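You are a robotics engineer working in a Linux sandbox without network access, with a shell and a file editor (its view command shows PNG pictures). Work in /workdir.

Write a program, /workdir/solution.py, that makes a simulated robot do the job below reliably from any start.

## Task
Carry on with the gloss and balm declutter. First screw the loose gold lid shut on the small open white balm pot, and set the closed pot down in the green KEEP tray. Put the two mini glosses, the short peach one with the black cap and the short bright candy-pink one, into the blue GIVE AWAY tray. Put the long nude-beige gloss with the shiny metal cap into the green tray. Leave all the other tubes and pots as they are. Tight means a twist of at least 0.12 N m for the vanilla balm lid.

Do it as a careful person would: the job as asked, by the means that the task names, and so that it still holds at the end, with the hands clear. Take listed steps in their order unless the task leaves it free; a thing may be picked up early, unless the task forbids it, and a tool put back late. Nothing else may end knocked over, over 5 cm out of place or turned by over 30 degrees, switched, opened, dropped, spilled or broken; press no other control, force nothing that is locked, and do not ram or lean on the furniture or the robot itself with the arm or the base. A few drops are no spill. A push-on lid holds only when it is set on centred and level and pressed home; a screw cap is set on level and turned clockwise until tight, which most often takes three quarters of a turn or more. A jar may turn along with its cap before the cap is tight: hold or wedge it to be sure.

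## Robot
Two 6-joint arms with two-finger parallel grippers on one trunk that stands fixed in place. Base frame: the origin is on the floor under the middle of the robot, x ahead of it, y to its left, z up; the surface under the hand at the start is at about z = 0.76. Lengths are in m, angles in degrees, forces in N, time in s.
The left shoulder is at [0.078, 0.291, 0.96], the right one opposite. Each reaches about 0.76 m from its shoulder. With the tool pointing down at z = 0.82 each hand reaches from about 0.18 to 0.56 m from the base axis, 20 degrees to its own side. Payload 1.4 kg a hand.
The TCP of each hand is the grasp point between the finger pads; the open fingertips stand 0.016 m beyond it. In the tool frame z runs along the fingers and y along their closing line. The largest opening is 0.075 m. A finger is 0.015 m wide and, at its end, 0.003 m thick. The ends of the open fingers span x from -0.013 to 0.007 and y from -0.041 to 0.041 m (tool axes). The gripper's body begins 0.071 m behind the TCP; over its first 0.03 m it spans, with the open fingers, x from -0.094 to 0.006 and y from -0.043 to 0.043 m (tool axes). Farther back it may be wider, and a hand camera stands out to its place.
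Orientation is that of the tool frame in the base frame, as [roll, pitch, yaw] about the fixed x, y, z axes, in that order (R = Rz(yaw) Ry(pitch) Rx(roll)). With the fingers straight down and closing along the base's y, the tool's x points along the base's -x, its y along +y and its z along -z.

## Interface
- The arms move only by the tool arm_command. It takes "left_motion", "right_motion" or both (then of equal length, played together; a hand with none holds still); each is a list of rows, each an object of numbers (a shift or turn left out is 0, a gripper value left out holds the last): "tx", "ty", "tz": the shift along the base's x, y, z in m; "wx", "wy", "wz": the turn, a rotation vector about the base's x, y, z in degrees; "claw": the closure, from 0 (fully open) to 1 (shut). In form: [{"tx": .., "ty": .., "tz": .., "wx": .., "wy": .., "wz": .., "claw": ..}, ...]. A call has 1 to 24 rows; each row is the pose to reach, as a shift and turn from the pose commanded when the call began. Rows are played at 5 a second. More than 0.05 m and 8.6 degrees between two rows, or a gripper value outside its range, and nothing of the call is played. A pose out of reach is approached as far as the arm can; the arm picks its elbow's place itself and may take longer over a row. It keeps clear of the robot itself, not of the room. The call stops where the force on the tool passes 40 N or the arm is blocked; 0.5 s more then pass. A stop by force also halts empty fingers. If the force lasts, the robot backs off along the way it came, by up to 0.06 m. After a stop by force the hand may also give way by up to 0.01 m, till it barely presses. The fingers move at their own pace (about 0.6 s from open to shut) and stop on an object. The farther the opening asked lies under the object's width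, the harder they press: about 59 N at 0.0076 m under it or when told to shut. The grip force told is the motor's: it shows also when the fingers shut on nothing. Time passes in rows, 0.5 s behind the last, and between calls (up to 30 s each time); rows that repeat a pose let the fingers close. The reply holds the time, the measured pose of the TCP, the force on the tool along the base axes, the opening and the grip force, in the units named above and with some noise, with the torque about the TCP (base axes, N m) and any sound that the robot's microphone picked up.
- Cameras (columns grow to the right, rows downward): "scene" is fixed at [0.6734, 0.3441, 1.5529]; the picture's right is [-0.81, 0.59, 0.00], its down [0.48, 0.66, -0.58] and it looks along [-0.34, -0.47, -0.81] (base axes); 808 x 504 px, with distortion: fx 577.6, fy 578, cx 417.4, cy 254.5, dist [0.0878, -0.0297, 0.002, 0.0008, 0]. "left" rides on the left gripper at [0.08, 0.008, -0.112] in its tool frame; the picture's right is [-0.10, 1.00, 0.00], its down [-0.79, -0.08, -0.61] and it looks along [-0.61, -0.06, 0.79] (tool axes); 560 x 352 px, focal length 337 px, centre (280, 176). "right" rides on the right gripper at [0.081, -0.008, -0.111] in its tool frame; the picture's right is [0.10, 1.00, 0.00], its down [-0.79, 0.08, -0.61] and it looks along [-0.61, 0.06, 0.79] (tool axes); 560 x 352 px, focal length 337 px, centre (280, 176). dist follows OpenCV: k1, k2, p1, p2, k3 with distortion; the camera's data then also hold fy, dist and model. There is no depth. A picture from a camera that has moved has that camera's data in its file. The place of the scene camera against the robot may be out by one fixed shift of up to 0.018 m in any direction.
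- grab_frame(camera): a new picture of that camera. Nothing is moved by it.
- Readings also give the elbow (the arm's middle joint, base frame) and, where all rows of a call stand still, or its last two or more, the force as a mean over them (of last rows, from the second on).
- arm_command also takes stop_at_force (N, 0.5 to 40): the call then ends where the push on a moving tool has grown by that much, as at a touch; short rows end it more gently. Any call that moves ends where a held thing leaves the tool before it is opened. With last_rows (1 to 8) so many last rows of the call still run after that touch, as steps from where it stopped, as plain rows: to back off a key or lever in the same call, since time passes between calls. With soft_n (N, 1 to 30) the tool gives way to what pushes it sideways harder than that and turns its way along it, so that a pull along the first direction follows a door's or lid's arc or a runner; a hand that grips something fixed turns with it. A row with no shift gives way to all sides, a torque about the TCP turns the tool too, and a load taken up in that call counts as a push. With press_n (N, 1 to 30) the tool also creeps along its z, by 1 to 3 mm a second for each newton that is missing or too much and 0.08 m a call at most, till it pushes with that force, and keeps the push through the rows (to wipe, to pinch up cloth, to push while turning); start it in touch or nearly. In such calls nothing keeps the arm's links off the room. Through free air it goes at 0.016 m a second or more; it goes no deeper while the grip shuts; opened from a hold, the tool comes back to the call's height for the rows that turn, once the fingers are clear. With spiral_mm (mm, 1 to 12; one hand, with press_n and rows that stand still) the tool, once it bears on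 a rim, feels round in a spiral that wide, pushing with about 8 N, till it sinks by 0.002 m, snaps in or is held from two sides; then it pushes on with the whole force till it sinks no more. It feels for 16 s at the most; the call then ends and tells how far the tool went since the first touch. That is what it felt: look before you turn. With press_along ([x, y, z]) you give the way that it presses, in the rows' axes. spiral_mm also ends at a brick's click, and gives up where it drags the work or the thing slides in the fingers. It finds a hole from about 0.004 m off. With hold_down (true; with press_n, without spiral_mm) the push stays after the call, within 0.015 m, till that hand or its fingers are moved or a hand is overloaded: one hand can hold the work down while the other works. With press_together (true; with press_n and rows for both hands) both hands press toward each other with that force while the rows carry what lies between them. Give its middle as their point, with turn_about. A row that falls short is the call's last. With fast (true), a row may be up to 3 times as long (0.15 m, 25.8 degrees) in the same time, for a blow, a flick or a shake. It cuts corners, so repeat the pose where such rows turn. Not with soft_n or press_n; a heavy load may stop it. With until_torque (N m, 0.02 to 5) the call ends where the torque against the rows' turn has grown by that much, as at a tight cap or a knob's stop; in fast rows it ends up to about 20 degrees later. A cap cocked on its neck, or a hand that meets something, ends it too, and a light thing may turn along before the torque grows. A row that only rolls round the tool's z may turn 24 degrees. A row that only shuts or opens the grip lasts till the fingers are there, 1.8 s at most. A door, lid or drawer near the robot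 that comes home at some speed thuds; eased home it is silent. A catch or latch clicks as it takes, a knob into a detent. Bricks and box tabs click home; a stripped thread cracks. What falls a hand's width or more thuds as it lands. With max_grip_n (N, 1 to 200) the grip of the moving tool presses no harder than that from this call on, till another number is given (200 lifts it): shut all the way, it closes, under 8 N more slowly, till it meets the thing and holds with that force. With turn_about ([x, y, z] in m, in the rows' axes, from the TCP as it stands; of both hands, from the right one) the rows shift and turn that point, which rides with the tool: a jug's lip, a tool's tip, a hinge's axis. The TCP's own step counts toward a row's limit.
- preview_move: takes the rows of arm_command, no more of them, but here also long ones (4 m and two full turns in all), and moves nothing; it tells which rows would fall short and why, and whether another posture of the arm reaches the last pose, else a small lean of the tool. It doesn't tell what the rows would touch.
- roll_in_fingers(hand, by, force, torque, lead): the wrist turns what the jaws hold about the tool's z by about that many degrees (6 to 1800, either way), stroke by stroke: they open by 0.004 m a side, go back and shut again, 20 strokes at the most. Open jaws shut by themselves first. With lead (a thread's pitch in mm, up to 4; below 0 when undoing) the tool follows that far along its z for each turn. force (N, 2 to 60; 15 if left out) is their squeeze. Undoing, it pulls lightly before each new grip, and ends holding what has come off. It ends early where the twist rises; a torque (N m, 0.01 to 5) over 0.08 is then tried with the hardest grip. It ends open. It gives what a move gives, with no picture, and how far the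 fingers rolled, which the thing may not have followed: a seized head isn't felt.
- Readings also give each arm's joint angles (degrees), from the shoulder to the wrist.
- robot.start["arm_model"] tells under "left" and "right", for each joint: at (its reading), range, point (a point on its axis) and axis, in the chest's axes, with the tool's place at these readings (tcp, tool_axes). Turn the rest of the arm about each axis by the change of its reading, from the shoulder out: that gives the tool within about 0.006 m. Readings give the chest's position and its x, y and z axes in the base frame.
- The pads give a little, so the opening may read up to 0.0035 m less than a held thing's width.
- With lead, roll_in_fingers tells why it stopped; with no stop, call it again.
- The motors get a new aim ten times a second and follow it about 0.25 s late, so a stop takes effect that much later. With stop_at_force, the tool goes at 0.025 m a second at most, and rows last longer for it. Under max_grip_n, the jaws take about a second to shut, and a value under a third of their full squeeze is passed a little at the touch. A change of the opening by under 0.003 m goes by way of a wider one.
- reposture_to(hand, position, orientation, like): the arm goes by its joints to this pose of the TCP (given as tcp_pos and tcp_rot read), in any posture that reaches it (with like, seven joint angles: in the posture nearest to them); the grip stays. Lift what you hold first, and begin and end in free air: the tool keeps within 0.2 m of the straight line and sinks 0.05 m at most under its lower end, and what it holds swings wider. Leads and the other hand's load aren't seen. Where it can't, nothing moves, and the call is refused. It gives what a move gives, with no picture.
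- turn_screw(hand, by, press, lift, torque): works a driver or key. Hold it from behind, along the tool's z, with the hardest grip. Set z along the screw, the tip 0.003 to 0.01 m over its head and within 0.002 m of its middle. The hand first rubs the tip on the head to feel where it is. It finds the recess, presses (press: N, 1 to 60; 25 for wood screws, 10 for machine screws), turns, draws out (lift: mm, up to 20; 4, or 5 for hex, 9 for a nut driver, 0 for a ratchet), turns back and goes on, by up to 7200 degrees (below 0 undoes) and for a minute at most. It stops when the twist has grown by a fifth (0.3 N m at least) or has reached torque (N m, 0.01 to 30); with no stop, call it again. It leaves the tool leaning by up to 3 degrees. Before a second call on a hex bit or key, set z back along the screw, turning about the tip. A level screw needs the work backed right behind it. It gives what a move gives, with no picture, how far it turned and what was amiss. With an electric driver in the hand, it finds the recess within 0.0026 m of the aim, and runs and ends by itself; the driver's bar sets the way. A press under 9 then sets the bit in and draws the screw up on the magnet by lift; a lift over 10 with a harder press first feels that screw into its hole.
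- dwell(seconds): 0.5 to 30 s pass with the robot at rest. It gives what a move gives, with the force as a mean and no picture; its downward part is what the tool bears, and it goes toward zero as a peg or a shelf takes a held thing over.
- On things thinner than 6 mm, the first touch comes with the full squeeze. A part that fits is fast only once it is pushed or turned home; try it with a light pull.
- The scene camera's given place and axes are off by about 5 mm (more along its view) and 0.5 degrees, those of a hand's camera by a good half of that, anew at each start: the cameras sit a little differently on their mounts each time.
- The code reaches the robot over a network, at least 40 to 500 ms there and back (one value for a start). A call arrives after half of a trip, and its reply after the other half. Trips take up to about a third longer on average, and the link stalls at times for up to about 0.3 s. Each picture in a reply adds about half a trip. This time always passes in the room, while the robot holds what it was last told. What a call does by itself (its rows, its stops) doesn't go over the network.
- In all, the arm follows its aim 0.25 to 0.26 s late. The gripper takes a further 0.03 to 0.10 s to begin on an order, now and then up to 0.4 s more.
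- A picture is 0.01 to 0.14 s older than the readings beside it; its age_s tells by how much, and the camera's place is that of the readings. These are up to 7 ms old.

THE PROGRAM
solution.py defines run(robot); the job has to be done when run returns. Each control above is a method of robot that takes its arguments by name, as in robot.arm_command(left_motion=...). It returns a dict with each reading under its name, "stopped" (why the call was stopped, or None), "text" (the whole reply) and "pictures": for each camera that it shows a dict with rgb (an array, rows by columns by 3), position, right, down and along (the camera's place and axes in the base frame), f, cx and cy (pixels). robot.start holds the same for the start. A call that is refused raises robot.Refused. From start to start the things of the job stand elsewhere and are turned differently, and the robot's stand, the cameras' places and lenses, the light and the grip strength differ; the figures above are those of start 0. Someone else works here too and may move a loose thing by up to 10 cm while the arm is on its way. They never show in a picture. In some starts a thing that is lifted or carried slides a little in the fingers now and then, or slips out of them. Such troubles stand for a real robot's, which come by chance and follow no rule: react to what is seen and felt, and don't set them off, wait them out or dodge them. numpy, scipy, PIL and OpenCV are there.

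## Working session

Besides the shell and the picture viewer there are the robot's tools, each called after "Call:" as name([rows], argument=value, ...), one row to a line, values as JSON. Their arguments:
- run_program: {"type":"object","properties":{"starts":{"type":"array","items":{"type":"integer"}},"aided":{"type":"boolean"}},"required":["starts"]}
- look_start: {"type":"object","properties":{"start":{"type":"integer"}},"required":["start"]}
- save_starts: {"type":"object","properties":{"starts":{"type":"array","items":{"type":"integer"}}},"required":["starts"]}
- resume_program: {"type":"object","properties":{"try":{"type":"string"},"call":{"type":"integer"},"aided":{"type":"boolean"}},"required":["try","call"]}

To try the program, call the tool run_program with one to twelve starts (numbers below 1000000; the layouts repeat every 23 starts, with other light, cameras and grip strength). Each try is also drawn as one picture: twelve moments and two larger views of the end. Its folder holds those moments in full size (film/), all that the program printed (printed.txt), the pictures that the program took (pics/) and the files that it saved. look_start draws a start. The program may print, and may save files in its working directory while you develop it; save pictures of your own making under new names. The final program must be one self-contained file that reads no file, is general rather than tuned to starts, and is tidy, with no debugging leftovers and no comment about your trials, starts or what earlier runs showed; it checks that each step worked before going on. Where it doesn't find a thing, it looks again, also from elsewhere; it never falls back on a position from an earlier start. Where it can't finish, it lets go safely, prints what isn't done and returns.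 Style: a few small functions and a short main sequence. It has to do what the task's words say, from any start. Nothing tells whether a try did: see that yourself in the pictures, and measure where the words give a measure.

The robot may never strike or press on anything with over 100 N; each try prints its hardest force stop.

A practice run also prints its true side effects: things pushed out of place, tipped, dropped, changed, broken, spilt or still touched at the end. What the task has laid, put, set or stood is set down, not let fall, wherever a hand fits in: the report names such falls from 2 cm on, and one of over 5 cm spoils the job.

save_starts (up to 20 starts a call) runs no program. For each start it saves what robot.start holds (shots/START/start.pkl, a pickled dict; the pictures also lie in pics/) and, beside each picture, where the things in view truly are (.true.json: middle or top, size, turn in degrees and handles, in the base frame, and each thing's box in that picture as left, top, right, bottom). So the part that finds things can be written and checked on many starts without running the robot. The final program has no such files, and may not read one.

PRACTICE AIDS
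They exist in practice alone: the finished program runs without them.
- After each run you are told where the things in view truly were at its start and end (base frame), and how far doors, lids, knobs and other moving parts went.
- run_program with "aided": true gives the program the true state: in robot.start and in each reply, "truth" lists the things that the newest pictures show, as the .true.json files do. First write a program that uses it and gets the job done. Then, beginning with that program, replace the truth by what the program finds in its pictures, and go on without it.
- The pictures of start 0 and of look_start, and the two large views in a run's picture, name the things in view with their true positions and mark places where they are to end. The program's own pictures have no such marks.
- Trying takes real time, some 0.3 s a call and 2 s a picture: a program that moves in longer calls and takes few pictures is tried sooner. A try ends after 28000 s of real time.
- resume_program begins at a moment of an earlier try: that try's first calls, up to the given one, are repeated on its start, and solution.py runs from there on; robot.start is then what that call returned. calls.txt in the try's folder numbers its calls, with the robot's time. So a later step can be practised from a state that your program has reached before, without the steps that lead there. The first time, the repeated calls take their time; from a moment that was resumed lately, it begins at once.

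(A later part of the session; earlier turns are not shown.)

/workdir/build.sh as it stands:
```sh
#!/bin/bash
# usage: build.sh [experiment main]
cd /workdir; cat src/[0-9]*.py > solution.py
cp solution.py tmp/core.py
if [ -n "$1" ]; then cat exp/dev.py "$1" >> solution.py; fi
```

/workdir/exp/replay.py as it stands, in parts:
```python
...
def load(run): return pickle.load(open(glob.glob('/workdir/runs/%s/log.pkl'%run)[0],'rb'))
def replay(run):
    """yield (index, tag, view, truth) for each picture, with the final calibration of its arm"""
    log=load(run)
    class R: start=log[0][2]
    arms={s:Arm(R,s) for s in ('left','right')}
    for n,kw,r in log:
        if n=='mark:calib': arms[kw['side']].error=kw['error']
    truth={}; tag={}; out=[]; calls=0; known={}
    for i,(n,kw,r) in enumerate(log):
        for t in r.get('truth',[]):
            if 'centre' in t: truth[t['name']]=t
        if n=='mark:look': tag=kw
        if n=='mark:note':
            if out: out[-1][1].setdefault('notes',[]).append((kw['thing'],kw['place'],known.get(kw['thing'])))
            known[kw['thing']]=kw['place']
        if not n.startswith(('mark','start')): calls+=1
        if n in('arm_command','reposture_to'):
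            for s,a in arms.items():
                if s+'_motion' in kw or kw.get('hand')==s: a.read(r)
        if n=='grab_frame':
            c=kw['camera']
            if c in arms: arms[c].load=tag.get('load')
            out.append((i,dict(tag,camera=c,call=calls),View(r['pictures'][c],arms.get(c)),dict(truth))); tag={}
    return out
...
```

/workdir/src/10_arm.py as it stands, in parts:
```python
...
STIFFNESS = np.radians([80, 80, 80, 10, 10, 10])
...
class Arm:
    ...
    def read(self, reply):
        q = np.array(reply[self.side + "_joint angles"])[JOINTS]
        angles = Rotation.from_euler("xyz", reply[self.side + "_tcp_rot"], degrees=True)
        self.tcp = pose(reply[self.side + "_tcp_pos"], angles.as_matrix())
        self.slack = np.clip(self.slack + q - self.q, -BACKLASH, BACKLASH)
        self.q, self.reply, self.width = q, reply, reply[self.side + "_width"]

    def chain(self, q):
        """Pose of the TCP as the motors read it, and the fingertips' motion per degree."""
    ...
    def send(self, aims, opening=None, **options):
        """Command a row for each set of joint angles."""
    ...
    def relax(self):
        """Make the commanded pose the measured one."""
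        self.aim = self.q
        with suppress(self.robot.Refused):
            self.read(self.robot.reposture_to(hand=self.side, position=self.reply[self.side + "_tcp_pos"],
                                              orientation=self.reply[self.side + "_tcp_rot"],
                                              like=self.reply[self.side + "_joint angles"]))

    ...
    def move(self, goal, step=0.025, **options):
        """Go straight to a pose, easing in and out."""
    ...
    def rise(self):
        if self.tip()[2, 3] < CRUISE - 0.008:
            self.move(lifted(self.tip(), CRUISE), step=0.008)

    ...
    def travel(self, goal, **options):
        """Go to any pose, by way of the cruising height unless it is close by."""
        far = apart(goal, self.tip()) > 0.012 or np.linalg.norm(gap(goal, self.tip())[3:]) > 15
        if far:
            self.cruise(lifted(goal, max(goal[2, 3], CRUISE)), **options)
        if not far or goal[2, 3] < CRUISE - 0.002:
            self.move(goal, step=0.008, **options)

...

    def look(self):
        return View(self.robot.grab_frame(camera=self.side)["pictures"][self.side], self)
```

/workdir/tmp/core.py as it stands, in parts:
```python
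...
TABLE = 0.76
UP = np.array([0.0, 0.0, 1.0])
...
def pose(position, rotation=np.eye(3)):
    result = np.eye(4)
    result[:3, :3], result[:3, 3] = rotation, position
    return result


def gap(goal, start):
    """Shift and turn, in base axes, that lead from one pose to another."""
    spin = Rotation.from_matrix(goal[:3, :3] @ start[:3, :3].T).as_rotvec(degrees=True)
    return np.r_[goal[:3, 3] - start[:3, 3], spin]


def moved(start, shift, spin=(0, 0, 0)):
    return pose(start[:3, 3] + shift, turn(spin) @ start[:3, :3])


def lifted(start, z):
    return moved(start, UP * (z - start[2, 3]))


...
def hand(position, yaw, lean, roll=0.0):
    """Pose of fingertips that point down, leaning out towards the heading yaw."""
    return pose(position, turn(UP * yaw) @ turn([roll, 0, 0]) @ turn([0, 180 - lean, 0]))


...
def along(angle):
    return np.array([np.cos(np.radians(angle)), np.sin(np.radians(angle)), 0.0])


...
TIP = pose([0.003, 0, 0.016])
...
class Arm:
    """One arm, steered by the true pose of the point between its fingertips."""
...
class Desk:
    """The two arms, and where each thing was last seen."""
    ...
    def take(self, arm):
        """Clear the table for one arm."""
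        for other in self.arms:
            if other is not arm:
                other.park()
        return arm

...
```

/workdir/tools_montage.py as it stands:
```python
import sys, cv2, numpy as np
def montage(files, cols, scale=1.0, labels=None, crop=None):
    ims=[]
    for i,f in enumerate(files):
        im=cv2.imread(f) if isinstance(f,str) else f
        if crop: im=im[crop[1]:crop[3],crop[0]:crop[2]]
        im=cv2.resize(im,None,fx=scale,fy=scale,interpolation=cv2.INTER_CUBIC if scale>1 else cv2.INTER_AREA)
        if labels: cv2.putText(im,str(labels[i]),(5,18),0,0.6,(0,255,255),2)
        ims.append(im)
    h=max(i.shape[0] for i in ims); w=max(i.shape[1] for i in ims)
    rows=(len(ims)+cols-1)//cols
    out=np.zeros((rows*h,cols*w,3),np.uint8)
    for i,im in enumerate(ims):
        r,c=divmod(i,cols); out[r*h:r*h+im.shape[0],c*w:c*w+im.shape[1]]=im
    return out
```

Call:
run_program(starts=[3,13,16], aided=true)

```text
start 3: the program ran to its end; ended at 346 s after 143 calls; force stops 0; side effects: none; picture: runs/020_start3/film.png
truly, at the start (base frame, m): vanilla balm pot middle [0.459, -0.032, 0.768], turned 163.0 degrees; keep tray top [0.277, -0.16, 0.764], turned -73.0 degrees; peach mini lip gloss middle [0.59, 0.113, 0.767], turned -39.0 degrees; give away tray middle [0.341, 0.133, 0.774], turned -39.0 degrees; pink mini lip gloss middle [0.601, 0.103, 0.766], turned -39.0 degrees; nude lip gloss middle [0.529, -0.215, 0.767], turned -174.0 degrees; keep tray middle [0.277, -0.16, 0.774], turned -73.0 degrees; vanilla balm lid middle [0.52, -0.09, 0.764], turned -90.0 degrees; nude lip gloss wand middle [0.531, -0.234, 0.767], turned -174.0 degrees; clear lip gloss middle [0.604, -0.202, 0.767], turned 176.0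 degrees; clear lip gloss wand middle [0.603, -0.221, 0.767], turned 176.0 degrees; slim cherry lipstick middle [0.62, -0.096, 0.766], turned -22.0 degrees; coral lip gloss wand middle [0.619, -0.214, 0.767], turned -4.0 degrees; coral lip gloss middle [0.617, -0.232, 0.767], turned -4.0 degrees; slim cherry lipstick cap middle [0.638, -0.051, 0.766], turned -22.0 degrees; peach mini lip gloss wand middle [0.6, 0.125, 0.767], turned -39.0 degrees
truly, at the end (base frame, m): vanilla balm pot middle [0.445, -0.035, 0.768], turned 65.0 degrees; keep tray top [0.277, -0.16, 0.764], turned -73.0 degrees; peach mini lip gloss middle [0.59, 0.113, 0.767], turned -39.0 degrees; give away tray middle [0.341, 0.133, 0.774], turned -39.0 degrees; pink mini lip gloss middle [0.601, 0.103, 0.766], turned -39.0 degrees; nude lip gloss middle [0.529, -0.215, 0.767], turned -174.0 degrees; keep tray middle [0.277, -0.16, 0.774], turned -73.0 degrees; vanilla balm lid middle [0.445, -0.035, 0.775], turned 26.0 degrees; slim cherry lipstick middle [0.62, -0.096, 0.766], turned -22.0 degrees; slim cherry lipstick cap middle [0.638, -0.051, 0.766], turned -22.0 degrees; pearl lip oil middle [0.636, 0.058, 0.769], turned -40.0 degrees; plum lip gloss middle [0.627, 0.089, 0.767], turned -40.0 degrees; dusty rose lip gloss middle [0.619, 0.103, 0.767], turned -40.0 degrees; clear lip gloss middle [0.604, -0.202, 0.767], turned 176.0 degrees; slim lilac lip gloss middle [0.641, 0.086, 0.765], turned -41.0 degrees; coral lip gloss wand middle [0.619, -0.214, 0.767], turned -4.0 degrees
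right lean 0 4 dist 0.48
off 4.9@27 held d(5,1) f17 t1|free d(8,3) f5 t22|sq37.8 d(0,0) f13 t0|sq37.5 d(0,0) f13 t0|

  d(0,0) f13 t0| h12.4 rel 48 pot 160 (458,-33) lag 0.52
  d(0,0) f13 t0| h11.7 rel 135 pot 157 (455,-35) lag 0.56
  d(0,0) f12 t0| h11.3 rel 222 pot 155 (455,-35) lag 0.77
  d(0,0) f11 t0| h10.7 rel 307 pot 151 (453,-35) lag 1.01
  d(0,0) f11 t0| h9.8 rel 34 pot 148 (451,-35) lag 1.38
  d(0,0) f11 t0| h9.7 rel 39 pot 65 (445,-35)

start 13: the program ran to its end; ended at 191 s after 84 calls; force stops 0; side effects: balm vanilla is still touched; balm vanilla/cap is still touched; picture: runs/020_start13/film.png
truly, at the start (base frame, m): vanilla balm pot middle [0.478, 0.041, 0.768], turned -144.0 degrees; keep tray top [0.331, -0.088, 0.764], turned 104.0 degrees; peach mini lip gloss middle [0.59, 0.163, 0.767], turned -39.0 degrees; give away tray middle [0.352, 0.268, 0.774], turned -90.0 degrees; pink mini lip gloss middle [0.601, 0.154, 0.766], turned -39.0 degrees; nude lip gloss middle [0.529, -0.165, 0.767], turned -174.0 degrees; keep tray middle [0.331, -0.088, 0.774], turned 104.0 degrees; vanilla balm lid middle [0.52, -0.04, 0.764], turned -90.0 degrees; nude lip gloss wand middle [0.531, -0.184, 0.767], turned -174.0 degrees; peach mini lip gloss wand middle [0.6, 0.175, 0.767], turned -39.0 degrees; dusty rose lip gloss middle [0.619, 0.153, 0.767], turned -40.0 degrees; pink mini lip gloss wand middle [0.609, 0.163, 0.766], turned -39.0 degrees; plum lip gloss middle [0.627, 0.139, 0.767], turned -40.0 degrees; pearl lip oil middle [0.636, 0.108, 0.769], turned -40.0 degrees; slim lilac lip gloss middle [0.641, 0.136, 0.765], turned -41.0 degrees; dusty rose lip gloss wand middle [0.63, 0.166, 0.767], turned -40.0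 degrees
truly, at the end (base frame, m): vanilla balm pot middle [0.48, 0.041, 0.769], turned -144.0 degrees; keep tray top [0.331, -0.088, 0.764], turned 104.0 degrees; peach mini lip gloss middle [0.59, 0.163, 0.767], turned -39.0 degrees; give away tray middle [0.352, 0.268, 0.774], turned -90.0 degrees; pink mini lip gloss middle [0.601, 0.154, 0.766], turned -39.0 degrees; nude lip gloss middle [0.529, -0.165, 0.767], turned -174.0 degrees; keep tray middle [0.331, -0.088, 0.774], turned 104.0 degrees; vanilla balm lid middle [0.48, 0.041, 0.778], turned -92.0 degrees; slim cherry lipstick cap middle [0.638, -0.001, 0.766], turned -22.0 degrees; pearl lip oil middle [0.636, 0.108, 0.769], turned -40.0 degrees; slim cherry lipstick middle [0.62, -0.046, 0.766], turned -22.0 degrees; plum lip gloss middle [0.627, 0.139, 0.767], turned -40.0 degrees; dusty rose lip gloss middle [0.619, 0.153, 0.767], turned -40.0 degrees; slim lilac lip gloss middle [0.641, 0.136, 0.765], turned -41.0 degrees; pink mini lip gloss wand middle [0.609, 0.163, 0.766], turned -39.0 degrees; peach mini lip gloss wand middle [0.6, 0.175, 0.767], turned -39.0 degrees
right lean 16 20 dist 0.53
off 3.8@141 held d(-3,2) f17 t1|free d(-2,-1) f20 t10|sq37.5 d(0,0) f13 t0|sq37.4 d(0,0) f13 t0|
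CRASH Setback('stopped in row 6 (right hand): the arm was blocked; the commanded pose is now the measured one') [('run', 867), ('run', 923), ('twist', 250), ('send', 184)]

start 16: the program ran to its end; ended at 134 s after 61 calls; force stops 0; side effects: balm vanilla/cap is still touched; picture: runs/020_start16/film.png
truly, at the start (base frame, m): vanilla balm pot middle [0.567, 0.13, 0.768], turned 69.0 degrees; keep tray top [0.317, -0.056, 0.764], turned 119.0 degrees; peach mini lip gloss middle [0.59, 0.213, 0.767], turned -39.0 degrees; give away tray middle [0.386, 0.332, 0.774], turned 48.0 degrees; pink mini lip gloss middle [0.601, 0.204, 0.766], turned -39.0 degrees; nude lip gloss middle [0.529, -0.115, 0.767], turned -174.0 degrees; keep tray middle [0.317, -0.056, 0.774], turned 119.0 degrees; vanilla balm lid middle [0.52, 0.01, 0.764], turned -90.0 degrees; nude lip gloss wand middle [0.531, -0.134, 0.767], turned -174.0 degrees; peach mini lip gloss wand middle [0.6, 0.225, 0.767], turned -39.0 degrees; dusty rose lip gloss middle [0.619, 0.203, 0.767], turned -40.0 degrees; pink mini lip gloss wand middle [0.609, 0.213, 0.766], turned -39.0 degrees; plum lip gloss middle [0.627, 0.189, 0.767], turned -40.0 degrees; pearl lip oil middle [0.636, 0.158, 0.769], turned -40.0 degrees; clear lip gloss middle [0.604, -0.102, 0.767], turned 176.0 degrees; slim lilac lip gloss middle [0.641, 0.186, 0.765], turned -41.0 degrees
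truly, at the end (base frame, m): vanilla balm pot middle [0.567, 0.13, 0.768], turned 69.0 degrees; keep tray top [0.317, -0.056, 0.764], turned 119.0 degrees; peach mini lip gloss middle [0.59, 0.213, 0.767], turned -39.0 degrees; give away tray middle [0.386, 0.332, 0.774], turned 48.0 degrees; pink mini lip gloss middle [0.601, 0.204, 0.766], turned -39.0 degrees; nude lip gloss middle [0.529, -0.115, 0.767], turned -174.0 degrees; keep tray middle [0.317, -0.056, 0.774], turned 119.0 degrees; vanilla balm lid middle [0.563, 0.13, 0.803], turned -76.0 degrees; pearl lip oil middle [0.636, 0.158, 0.769], turned -40.0 degrees; plum lip gloss middle [0.627, 0.189, 0.767], turned -40.0 degrees; dusty rose lip gloss middle [0.619, 0.203, 0.767], turned -40.0 degrees; slim lilac lip gloss middle [0.641, 0.186, 0.765], turned -41.0 degrees; pearl lip oil wand middle [0.644, 0.168, 0.769], turned -40.0 degrees; pink mini lip gloss wand middle [0.609, 0.213, 0.766], turned -39.0 degrees; slim cherry lipstick cap middle [0.638, 0.049, 0.766], turned -22.0 degrees; peach mini lip gloss wand middle [0.6, 0.225, 0.767], turned -39.0 degrees
left lean 20 20 dist 0.54
CRASH Setback('the open pot is not to be seen') [('run', 867), ('run', 903), ('watch', 683), ('note', 878), ('note', 673)]
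```

```bash
cd /workdir/exp; python redetect.py 020; python - <<'E'
from replay import *
for run in ('020_start13','020_start3'):
    log=load(run)
    for i,(n,kw,r) in enumerate(log):
        if n=='arm_command':
            rows=kw['right_motion'] if 'right_motion' in kw else None
            if rows and len(rows)==6 and rows[-1]['tz']<-0.04:
                print(run,i,{k:round(v,3) for k,v in rows[-1].items()},r['right_force'],r['right_torque'],r['right_tcp_pos'],r['right_tcp_rot'],np.array(r['right_joint angles'])-log[i-1][2]['right_joint angles'],r['stopped'], 'before',log[i-1][2]['right_tcp_pos'],log[i-1][2]['right_tcp_rot'])
    if run=='020_start13': print(log[-2][2]['text'])
E
```

```text
020_start16 61 open pot FAIL [0.66 0.67 0.17 0.25 0.01]
open pot          5 min [0.9  0.39 0.88 0.   0.01] p5 [0.91 0.47 0.89 0.12 0.02] med [0.91 1.   0.96 1.   0.02] max spill 0.05
lid               9 min [0.76 1.   0.  ] p5 [0.77 1.   0.  ] med [0.82 1.   0.01] max spill 0.04Traceback (most recent call last):
  File "<stdin>", line 8, in <module>
KeyError: 'right_joint angles'
```

View /workdir/tmp/m.png

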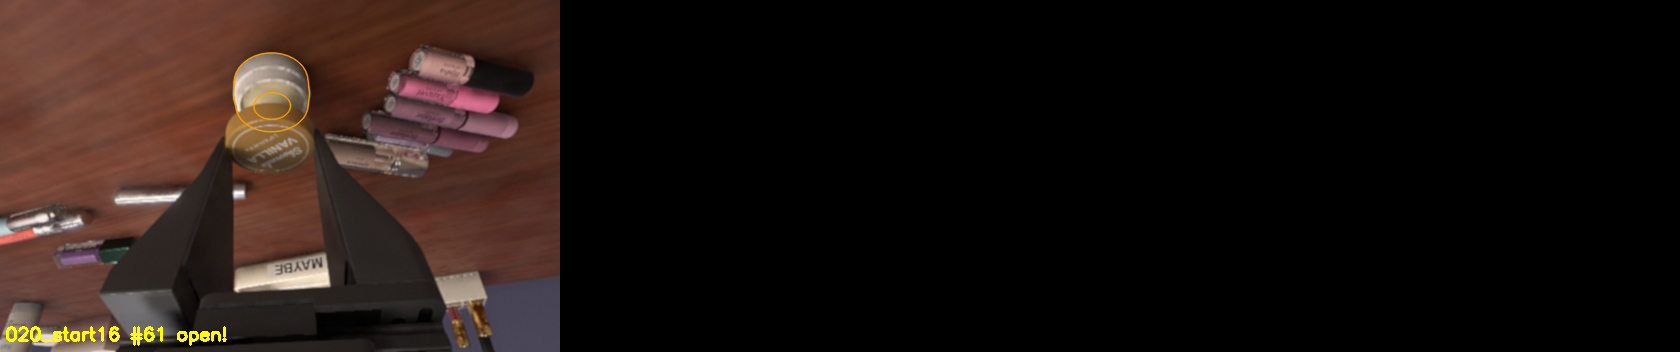

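```bash
cd /workdir/exp; python - <<'E'
from replay import *
def prev(log,i):
    while not any(k.endswith('joint angles') for k in log[i-1][2]): i-=1
    return log[i-1][2]
for run in ('020_start13','020_start3'):
    log=load(run)
    for i,(n,kw,r) in enumerate(log):
        if n=='arm_command':
            rows=kw['right_motion'] if 'right_motion' in kw else None
            if rows and len(rows)==6 and rows[-1]['tz']<-0.06:
                b=prev(log,i)
                print(run,i,{k:round(v,3) for k,v in rows[-1].items()},r['right_force'],r['right_torque'],np.array(r['right_tcp_pos'])*1000-np.array(b['right_tcp_pos'])*1000,np.array(r['right_joint angles'])-b['right_joint angles'],r['stopped'])
log=load('020_start16')
for n,kw,r in log[-14:]:
    if r: print(n,r.get('time'),r.get('left_tcp_pos'),r.get('left_joint angles'),r.get('left_width'),len(kw.get('left_motion',[])),[p.get('age_s') for p in r.get('pictures',{}).values()])
E
tail -8 /workdir/runs/020_start13/calls.txt | cut -c1-300
```

```text
020_start13 69 {'tx': 0.051, 'ty': 0.029, 'tz': -0.075, 'wx': 4.905, 'wy': -7.929, 'wz': 15.302, 'claw': 0.0} [4.5, 2.8, 0.9] [0.0, 0.07, 0.0] [ 51.   28.7 -73.1] [ -0.3   9.3   0.    0.6 -17.9  -4.4 -14.6] None
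020_start13 125 {'tx': -0.083, 'ty': -0.078, 'tz': -0.118, 'wx': -18.093, 'wy': 18.011, 'wz': -0.428} [-10.8, -9.5, 1.9] [0.04, -0.09, -0.03] [-2.1 -1.  -3.9] [ 0.2 -0.3  0.   1.4 -0.9  0.4 -0.1] stopped in row 6 (right hand): the arm was blocked; the commanded pose is now the measured one
020_start3 138 {'tx': -0.05, 'ty': -0.023, 'tz': -0.097, 'wx': -3.997, 'wy': 12.294, 'wz': -0.307} [-0.4, -0.8, 25.9] [-0.07, -0.06, 0.02] [-4.1 -0.6 -9.3] [ 0.   0.9  0.   0.4 -0.2 -0.6  0.1] None
020_start3 148 {'tx': -0.047, 'ty': -0.021, 'tz': -0.096, 'wx': -3.927, 'wy': 11.733, 'wz': -0.166} [2.8, 0.5, 25.0] [-0.13, 0.04, -0.05] [-3.5 -0.7 -7.8] [ 0.1  0.3  0.   1.2 -0.9 -0.5 -0.1] None
020_start3 165 {'tx': -0.05, 'ty': -0.023, 'tz': -0.095, 'wx': -4.222, 'wy': 12.123, 'wz': -0.24} [-0.9, -0.8, 24.9] [-0.13, -0.07, 0.02] [-3.5 -0.6 -7.7] [ 0.   0.6  0.   0.5 -0.4 -0.5  0. ] None
020_start3 176 {'tx': -0.049, 'ty': -0.023, 'tz': -0.095, 'wx': -4.21, 'wy': 11.962, 'wz': -0.193} [1.2, -0.8, 25.5] [-0.11, 0.0, 0.03] [-3.6  1.6 -8. ] [ 0.1  0.9  0.   0.1 -0.3 -0.8 -0.1] None
020_start3 187 {'tx': -0.048, 'ty': -0.024, 'tz': -0.094, 'wx': -4.504, 'wy': 11.806, 'wz': -0.151} [-1.6, -2.4, 24.2] [-0.04, -0.02, -0.02] [-3.2  0.4 -6.8] [ 0.1  0.8  0.   0.1  0.  -0.4  0. ] None
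arm_command 116.0 [0.5143, 0.0151, 0.7859] [31.9, 62.6, 0.0, 53.4, 45.2, 90.2, 3.0] 0.0571 4 []
arm_command 117.5 [0.5194, 0.0113, 0.7893] [31.9, 62.7, 0.0, 52.7, 44.6, 90.2, 3.0] 0.0571 4 []
arm_command 119.0 [0.5148, 0.014, 0.7868] [31.9, 62.7, 0.0, 53.1, 45.4, 90.0, 3.0] 0.0571 4 []
arm_command 120.9 [0.5194, 0.0099, 0.7787] [32.0, 64.4, 0.0, 51.8, 44.3, 90.0, 2.7] 0.0571 6 []
arm_command 122.5 [0.5158, 0.0116, 0.7771] [32.1, 64.5, 0.0, 51.9, 45.0, 90.0, 2.5] 0.0571 4 []
arm_command 124.0 [0.5193, 0.0094, 0.7796] [32.1, 64.5, 0.0, 51.3, 44.7, 89.9, 2.5] 0.0571 4 []
arm_command 125.5 [0.5165, 0.0114, 0.7781] [32.0, 64.6, 0.0, 51.5, 45.3, 89.7, 2.4] 0.0571 4 []
arm_command 127.0 [0.5175, 0.0099, 0.7773] [32.1, 64.7, 0.0, 51.5, 44.8, 89.8, 2.4] 0.0571 4 []
arm_command 128.9 [0.5173, 0.0109, 0.7773] [32.1, 64.7, 0.0, 51.3, 45.2, 89.8, 2.4] 0.0374 5 []
arm_command 131.3 [0.5158, 0.0128, 0.816] [32.0, 62.5, 0.0, 46.8, 52.5, 89.9, 2.4] 0.0374 8 []
arm_command 133.7 [0.5621, 0.1318, 0.8147] [18.4, 59.2, 0.0, 53.4, 49.2, 90.5, 2.7] 0.0374 8 []
grab_frame None None None None 0 [0.044]
77 177.8 s arm_command
78 179.6 s arm_command
79 181.3 s arm_command
80 183.1 s arm_command
81 184.9 s arm_command
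82 187.1 s arm_command
83 189.6 s arm_command
84 190.9 s reposture_to
```

```bash
cd /workdir; python - <<'E'
p='src/10_arm.py'; s=open(p).read()
s=s.replace('''    def look(self):
''','''    def look(self):
        """Take a picture once the hand has come to rest."""
        for _ in range(6):
            before = self.tcp
            self.read(self.robot.dwell(seconds=0.5))
            if np.linalg.norm((self.tcp - before)[:3, 3]) < 0.0004:
                break
''')
open(p,'w').write(s)
p='exp/replay.py'; s=open(p).read()
s=s.replace('''        if n in('arm_command','reposture_to'):''','''        if n=='dwell':
            for a in arms.values(): a.read(r)
        if n in('arm_command','reposture_to'):''')
open(p,'w').write(s)
E
cat > exp/e2.py <<'E'
import re
@logged
def run(robot):
    desk=Desk(robot); arm=desk.take(desk.arms[1])
    for dist,lean,yaw in ((0.40,0,0),(0.47,0,45),(0.47,20,0),(0.53,20,45),(0.53,20,-45),(0.53,16,0),(0.40,30,0),(0.40,20,80)):
        place=lifted(pose(arm.pivots[0]+dist*along(-8)),TABLE); g=hand(place[:3,3],-8+yaw,lean)
        arm.travel(moved(g,UP*0.03),opening=0.0); arm.move(moved(g,-UP*0.02),step=0.005)
        press=-np.degrees(arm.chain(arm.q)[1][2])/STIFFNESS; rest=arm.aim; q0=arm.q; out='none'
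        try:
            for f in range(12,40,2):
                F=arm.reply['right_force']; q=arm.q; last=arm.aim
                aim=rest+press*f
                arm.send([last+(aim-last)*s for s in (0.25,0.5,0.75,1,1,1)])
        except Setback as e: out=str(e)[15:45]
        off=gap(arm.chain(aim)[0],arm.chain(q)[0])
        print(dist,lean,yaw,'f',f,F,'lag',aim-q,'off %.0f mm %.1f deg'%(1000*np.linalg.norm(off[:3]),np.linalg.norm(off[3:])),out)
        arm.relax(); arm.rise()
E
./build.sh exp/e2.py
```

```text
(no output)
```

Call:
run_program(starts=[4], aided=true)

```text
start 4: the program ran to its end; ended at 235 s after 118 calls; force stops 2, the hardest at 40 N; side effects: none; picture: runs/021_start4/film.png
truly, at the start (base frame, m): vanilla balm pot middle [0.462, 0.095, 0.768], turned 161.0 degrees; keep tray top [0.293, -0.134, 0.764], turned -153.0 degrees; peach mini lip gloss middle [0.59, 0.213, 0.767], turned -39.0 degrees; give away tray middle [0.33, 0.171, 0.774], turned -4.0 degrees; pink mini lip gloss middle [0.601, 0.203, 0.766], turned -39.0 degrees; nude lip gloss middle [0.529, -0.115, 0.767], turned -174.0 degrees; keep tray middle [0.293, -0.134, 0.774], turned -153.0 degrees; nude lip gloss wand middle [0.531, -0.134, 0.767], turned -174.0 degrees; vanilla balm lid middle [0.52, 0.01, 0.764], turned -90.0 degrees; clear lip gloss wand middle [0.603, -0.121, 0.767], turned 176.0 degrees; clear lip gloss middle [0.604, -0.102, 0.767], turned 176.0 degrees; coral lip gloss middle [0.617, -0.132, 0.767], turned -4.0 degrees; coral lip gloss wand middle [0.619, -0.114, 0.767], turned -4.0 degrees; slim cherry lipstick middle [0.62, 0.004, 0.766], turned -22.0 degrees; orchid shimmer lip gloss middle [0.675, -0.121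, 0.771], turned -14.0 degrees; peach mini lip gloss wand middle [0.6, 0.225, 0.767], turned -39.0 degrees
truly, at the end (base frame, m): vanilla balm pot middle [0.462, 0.095, 0.768], turned 161.0 degrees; keep tray top [0.293, -0.134, 0.764], turned -153.0 degrees; peach mini lip gloss middle [0.59, 0.213, 0.767], turned -39.0 degrees; give away tray middle [0.33, 0.171, 0.774], turned -4.0 degrees; pink mini lip gloss middle [0.601, 0.203, 0.766], turned -39.0 degrees; nude lip gloss middle [0.529, -0.115, 0.767], turned -174.0 degrees; keep tray middle [0.293, -0.134, 0.774], turned -153.0 degrees; makeup brush middle [0.56, -0.392, 0.776], turned -10.0 degrees; nude lip gloss wand middle [0.531, -0.134, 0.767], turned -174.0 degrees; clear lip gloss wand middle [0.603, -0.121, 0.767], turned 176.0 degrees; coral lip gloss middle [0.617, -0.132, 0.767], turned -4.0 degrees; clear lip gloss middle [0.604, -0.102, 0.767], turned 176.0 degrees; coral lip gloss wand middle [0.619, -0.114, 0.767], turned -4.0 degrees; orchid shimmer lip gloss middle [0.675, -0.121, 0.771], turned -14.0 degrees; alcohol spray bottle middle [0.8, -0.39, 0.819], turned -90.0 degrees; spray button middle [0.8, -0.39, 0.892], slid to -0.0 (shut 0.0, open 0.006)
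truly, parts that move: spray button slides from 0 (shut) to 6 (open) mm: -0 at the start, -0 to -0 on the way, -0 at the end
0.4 0 0 f 32 [0.1, 0.1, 36.2] lag [ -0.08  10.27   4.78 -11.36   0.24  -0.12] off 93 mm 3.7 deg 6 (right hand): the arm was bl
0.47 0 45 f 28 [2.3, -0.8, 31.1] lag [ 0.06 10.63  4.84 -8.1  -5.37  0.09] off 113 mm 9.1 deg 5 (right hand): the arm was bl
0.47 20 0 f 26 [-4.5, 0.3, 32.1] lag [-0.08 10.65  5.32  2.83  0.32 -0.18] off 131 mm 18.8 deg 1 (right hand): the arm was bl
0.53 20 45 f 24 [3.0, 0.5, 28.8] lag [-0.27 10.92  5.45  2.01 -2.16  0.24] off 140 mm 18.6 deg 4 (right hand): the arm was bl
0.53 20 -45 f 38 [1.0, 0.0, 11.1] lag [-0.14 19.64  2.94  7.82 -2.89  0.1 ] off 212 mm 30.5 deg none
0.53 16 0 f 22 [0.9, -0.7, 28.0] lag [-0.2  10.59  4.65  0.65  0.55  0.32] off 129 mm 15.9 deg 6 (right hand): the arm was bl
0.4 30 0 f 20 [-8.8, 0.8, 38.0] lag [ 0.05  9.51  4.11  4.39 -0.   -0.09] off 112 mm 18.0 deg 3 (right hand): the force on t
0.4 20 80 f 30 [-3.1, 0.4, 36.4] lag [ 0.18 10.16  5.57 -3.13  2.99 -0.44] off 103 mm 12.8 deg 6 (right hand): the force on t
```

```bash
cd /workdir/exp; python - <<'E'
from replay import *
def lags(run,side):
    log=load(run)
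    class R: start=log[0][2]
    a=Arm(R,side); cmd=a.chain(a.q)[0]; aim=a.q; t=0
    for i,(n,kw,r) in enumerate(log):
        if n=='arm_command' and side+'_motion' in kw:
            row=kw[side+'_motion'][-1]; cmd=moved(cmd,[row[k] for k in('tx','ty','tz')],[row[k] for k in('wx','wy','wz')])
            for _ in range(30):
                T,J=a.chain(aim); aim=aim+0.7*np.linalg.lstsq(J,gap(cmd@TIP,T@TIP),rcond=None)[0]
            a.read(r)
            yield i,len(kw[side+'_motion']),r['time']-t,a.q,aim,r
        if n=='reposture_to': a.read(r); aim=a.q; cmd=a.chain(aim)[0]
        t=r.get('time') or t
for i,n,dt,q,aim,r in lags('020_start3','right'):
    if (aim-q)[1]>5: print(i,n,'%.1f'%dt,aim-q,r['right_force'],r['right_torque'])
k=0
for i,n,dt,q,aim,r in lags('021_start4','right'):
    if (aim-q)[1]>8.5 or (62<i<80 and (aim-q)[1]>4): print(i,n,'%.1f'%dt,'q',q,'lag',aim-q,r['right_force'],[k for k in r if not k.startswith(('left','right','chest','time','text','pict','trut','stopp'))],r['stopped'] and r['stopped'][-60:-45])
log=load('021_start4'); print(log[0][2]['arm_model']['right']['range'])
E
```

```text
138 6 2.1 [-0.09  8.76  4.23 -2.22 -3.8   0.17] [-0.4, -0.8, 25.9] [-0.07, -0.06, 0.02]
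139 23 5.7 [-0.12  9.28  4.95 -2.61  3.43  0.38] [-0.6, 0.6, 27.2] [-0.17, 0.26, 0.07]
148 6 2.1 [ 0.05  8.49  3.6  -2.08 -3.99 -0.05] [2.8, 0.5, 25.0] [-0.13, 0.04, -0.05]
149 23 5.6 [-0.17  8.97  5.3  -2.68  3.69  0.38] [2.2, 2.2, 27.0] [0.0, 0.24, 0.06]
165 6 2.2 [ 0.01  8.83  3.8  -1.66 -3.89  0.12] [-0.9, -0.8, 24.9] [-0.13, -0.07, 0.02]
166 23 5.6 [-0.21  8.97  5.32 -2.46  3.02  0.66] [2.3, 0.8, 28.5] [-0.02, 0.29, 0.13]
176 6 2.2 [ 0.03  8.35  4.62 -2.49 -3.61  0.06] [1.2, -0.8, 25.5] [-0.11, 0.0, 0.03]
177 23 5.6 [-0.17  9.2   4.75 -1.84  3.29  0.84] [2.4, 1.3, 28.5] [-0.03, 0.32, 0.11]
187 6 2.2 [ 0.02  8.44  4.21 -2.03 -3.51 -0.09] [-1.6, -2.4, 24.2] [-0.04, -0.02, -0.02]
188 23 5.6 [-0.27  9.03  5.08 -2.8   3.83  1.21] [-1.6, -0.2, 28.8] [-0.03, 0.02, 0.27]
12 6 1.9 q [-8.2 50.8 81.7 48.3 89.6 -0.2] lag [-0.07  8.91  3.87 -9.5   0.25 -0.1 ] [0.5, 0.0, 32.7] [] None
13 6 1.8 q [-8.2 51.2 81.3 48.7 89.6 -0.2] lag [ -0.07   9.06   4.52 -10.44   0.25  -0.1 ] [-1.0, 0.3, 33.7] [] None
14 6 1.9 q [-8.2 51.2 81.4 48.6 89.6 -0.2] lag [ -0.07   9.6    4.68 -10.88   0.25  -0.1 ] [0.1, 0.1, 36.2] [] None
15 6 1.9 q [-8.1 50.  81.2 51.3 89.5 -0.1] lag [ -0.17  11.34   5.13 -14.12   0.35  -0.2 ] [-0.6, 0.9, 2.9] ['stops so far'] mething outside
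26 6 1.9 q [ -3.9  65.   52.6  62.7  90.1 -41. ] lag [ 0.07  8.58  4.1  -6.74 -3.92  0.19] [-1.4, -0.2, 27.0] ['stops so far'] None
27 6 1.8 q [ -4.   65.   53.   62.5  90.1 -41.1] lag [ 0.17  9.22  4.   -6.95 -4.29  0.29] [0.0, -0.2, 28.3] ['stops so far'] None
28 6 1.9 q [ -3.9  65.2  52.8  62.7  90.1 -41. ] lag [ 0.07  9.67  4.5  -7.56 -4.65  0.2 ] [2.0, -0.8, 30.1] ['stops so far'] None
29 6 1.8 q [ -3.9  65.5  53.1  62.4  90.1 -41. ] lag [ 0.07 10.01  4.5  -7.67 -5.01  0.2 ] [2.3, -0.8, 31.1] ['stops so far'] None
30 6 1.7 q [ -4.   64.6  52.5  64.6  91.1 -41.1] lag [  0.17  11.55   5.4  -10.28  -6.37   0.3 ] [-2.2, 0.1, 4.5] ['stops so far'] mething outside
40 6 1.8 q [-8.1 46.  88.9 26.3 89.9  0. ] lag [-0.3   8.58  4.1   0.57  0.31 -0.3 ] [-3.8, 1.1, 28.3] ['stops so far'] None
41 6 1.9 q [-8.1 46.4 89.  26.2 89.9  0. ] lag [-0.3   8.83  4.38  1.16  0.31 -0.3 ] [-3.3, 0.6, 29.0] ['stops so far'] None
42 6 1.8 q [-8.  46.5 89.  26.2 90.   0. ] lag [-0.4   9.37  4.75  1.65  0.21 -0.3 ] [-0.8, -0.3, 30.7] ['stops so far'] None
43 6 1.9 q [-8.2 46.5 89.2 26.  89.9  0. ] lag [-0.2  10.01  4.92  2.35  0.31 -0.3 ] [-4.5, 0.3, 32.1] ['stops so far'] None
44 6 0.8 q [-8.1 45.1 88.7 26.1 89.7  0.1] lag [-0.3  12.05  5.8   2.74  0.51 -0.4 ] [-1.6, -0.5, 3.8] ['stops so far'] mething outside
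53 6 1.8 q [ -9.1  62.5  56.5  46.9  78.7 -44.6] lag [-0.15  8.57  3.62  0.83 -2.25  0.37] [2.6, -0.1, 22.7] ['stops so far'] None
54 6 1.9 q [ -9.1  62.7  56.2  47.2  78.7 -44.5] lag [-0.15  9.1   4.32  0.91 -2.19  0.29] [-2.5, 1.3, 25.8] ['stops so far'] None
55 6 1.8 q [ -9.1  62.5  56.8  46.7  78.7 -44.6] lag [-0.15 10.04  4.11  1.78 -2.14  0.41] [2.5, 1.4, 27.3] ['stops so far'] None
56 6 1.9 q [ -9.1  63.1  56.2  47.2  78.8 -44.4] lag [-0.15 10.17  5.11  1.66 -2.18  0.23] [3.0, 0.5, 28.8] ['stops so far'] None
57 6 1.4 q [ -8.9  61.8  56.3  47.   79.4 -44.5] lag [-0.35 12.21  5.41  2.23 -2.73  0.35] [-1.1, 0.4, 3.9] ['stops so far'] mething outside
64 6 1.9 q [ -6.5  62.9  55.1  48.1 104.2  44.4] lag [-0.14  6.84  4.01 -1.26 -1.09  0.49] [1.8, -0.5, 21.6] ['stops so far'] None
65 6 1.8 q [ -6.5  63.   55.1  48.2 104.1  44.4] lag [-0.14  7.47  4.4  -1.02 -1.14  0.49] [-2.3, 0.2, 21.5] ['stops so far'] None
66 6 1.9 q [ -6.6  62.8  55.6  47.7 104.1  44.4] lag [-0.04  8.4   4.3  -0.17 -1.29  0.49] [-3.9, 0.8, 24.1] ['stops so far'] None
67 6 1.9 q [ -6.5  63.   55.5  48.1 104.1  44.4] lag [-0.14  8.93  4.79 -0.23 -1.43  0.49] [-0.9, -0.1, 25.9] ['stops so far'] None
68 6 1.8 q [ -6.6  62.9  56.   47.7 104.   44.4] lag [-0.04  9.77  4.69  0.52 -1.48  0.49] [-0.3, -0.9, 27.3] ['stops so far'] None
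69 6 1.9 q [ -6.6  63.5  55.9  47.8 104.   44.4] lag [-0.04  9.9   5.18  0.76 -1.62  0.49] [-3.6, 1.0, 28.3] ['stops so far'] None
70 6 2.4 q [ -6.6  61.9  56.2  47.4 104.1  44.3] lag [-0.04 12.23  5.28  1.51 -1.87  0.59] [3.5, -0.2, 5.8] ['stops so far'] None
71 6 1.8 q [ -6.5  61.4  57.2  46.6 104.2  44.4] lag [-0.14 13.46  4.67  2.65 -2.12  0.49] [-2.4, -0.4, 6.6] ['stops so far'] None
72 6 1.9 q [ -6.6  61.   58.2  45.8 104.1  44.4] lag [-0.04 14.59  4.07  3.79 -2.16  0.49] [-3.6, 1.0, 6.2] ['stops so far'] None
73 6 1.8 q [ -6.5  60.6  59.1  45.2 104.1  44.4] lag [-0.14 15.72  3.56  4.74 -2.31  0.49] [1.5, 0.4, 7.3] ['stops so far'] None
74 6 1.9 q [ -6.5  60.1  60.1  44.5 104.1  44.5] lag [-0.14 16.95  2.95  5.78 -2.45  0.4 ] [-0.7, 0.4, 9.0] ['stops so far'] None
75 6 1.8 q [ -6.5  59.8  60.9  43.8 104.1  44.6] lag [-0.14 17.98  2.55  6.83 -2.6   0.3 ] [1.6, 0.0, 10.4] ['stops so far'] None
76 6 1.9 q [ -6.5  59.6  61.3  43.5 104.1  44.8] lag [-0.14 18.91  2.54  7.47 -2.75  0.1 ] [1.0, 0.0, 11.1] ['stops so far'] None
77 6 1.8 q [ -6.5  59.3  62.1  42.8 104.1  44.9] lag [-0.14 19.94  2.14  8.52 -2.89 -0.  ] [6.4, -0.4, 12.6] ['stops so far'] None
86 6 1.9 q [-8.1 64.3 53.2 47.  89.8 -0.1] lag [-0.43  8.57  3.97 -0.23 -0.04  0.31] [0.8, -0.4, 24.8] ['stops so far'] None
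87 6 1.8 q [-8.1 64.3 53.2 47.  89.7 -0.1] lag [-0.43  9.27  4.39  0.05  0.07  0.31] [0.9, -0.7, 28.0] ['stops so far'] None
88 6 2.3 q [-8.1 63.7 52.6 47.7 89.5 -0.1] lag [-0.43 10.58  5.42 -0.37  0.28  0.31] [1.3, -1.2, 1.7] ['stops so far'] mething outside
98 6 1.8 q [ -8.   28.2 124.5  -1.   90.1  -0.1] lag [ 0.05  8.97  3.75  3.42 -0.   -0.09] [-8.8, 0.8, 38.0] ['stops so far'] None
99 6 1.1 q [ -8.2  27.  124.1  -1.2  90.   -0.1] lag [ 0.25 10.71  4.51  4.59  0.1  -0.09] [-0.8, -0.1, 4.8] ['stops so far']  after the stop
112 6 1.8 q [-10.7  40.2  99.9  38.8  70.6 -81.5] lag [ 0.32  8.72  4.54 -3.14  2.44 -0.39] [0.4, -1.0, 32.6] ['stops so far'] None
113 6 1.9 q [-10.7  40.1 100.   38.6  70.6 -81.5] lag [ 0.32  9.36  4.74 -2.89  2.65 -0.39] [-0.4, -0.9, 34.8] ['stops so far'] None
114 6 1.8 q [-10.7  40.4  99.7  39.   70.6 -81.5] lag [ 0.32  9.6   5.35 -3.24  2.85 -0.39] [-3.1, 0.4, 36.4] ['stops so far'] None
115 6 1.8 q [-10.9  39.   99.3  39.9  69.8 -81.4] lag [ 0.53 11.55  6.05 -4.08  3.85 -0.5 ] [-0.2, 0.0, 5.0] ['stops so far']  after the stop
[[-148.0, 173.0], [-88.0, 118.0], [0.0, 0.0], [2.0, 175.0], [-88.0, 88.0], [2.0, 178.0], [-118.0, 118.0]]
```

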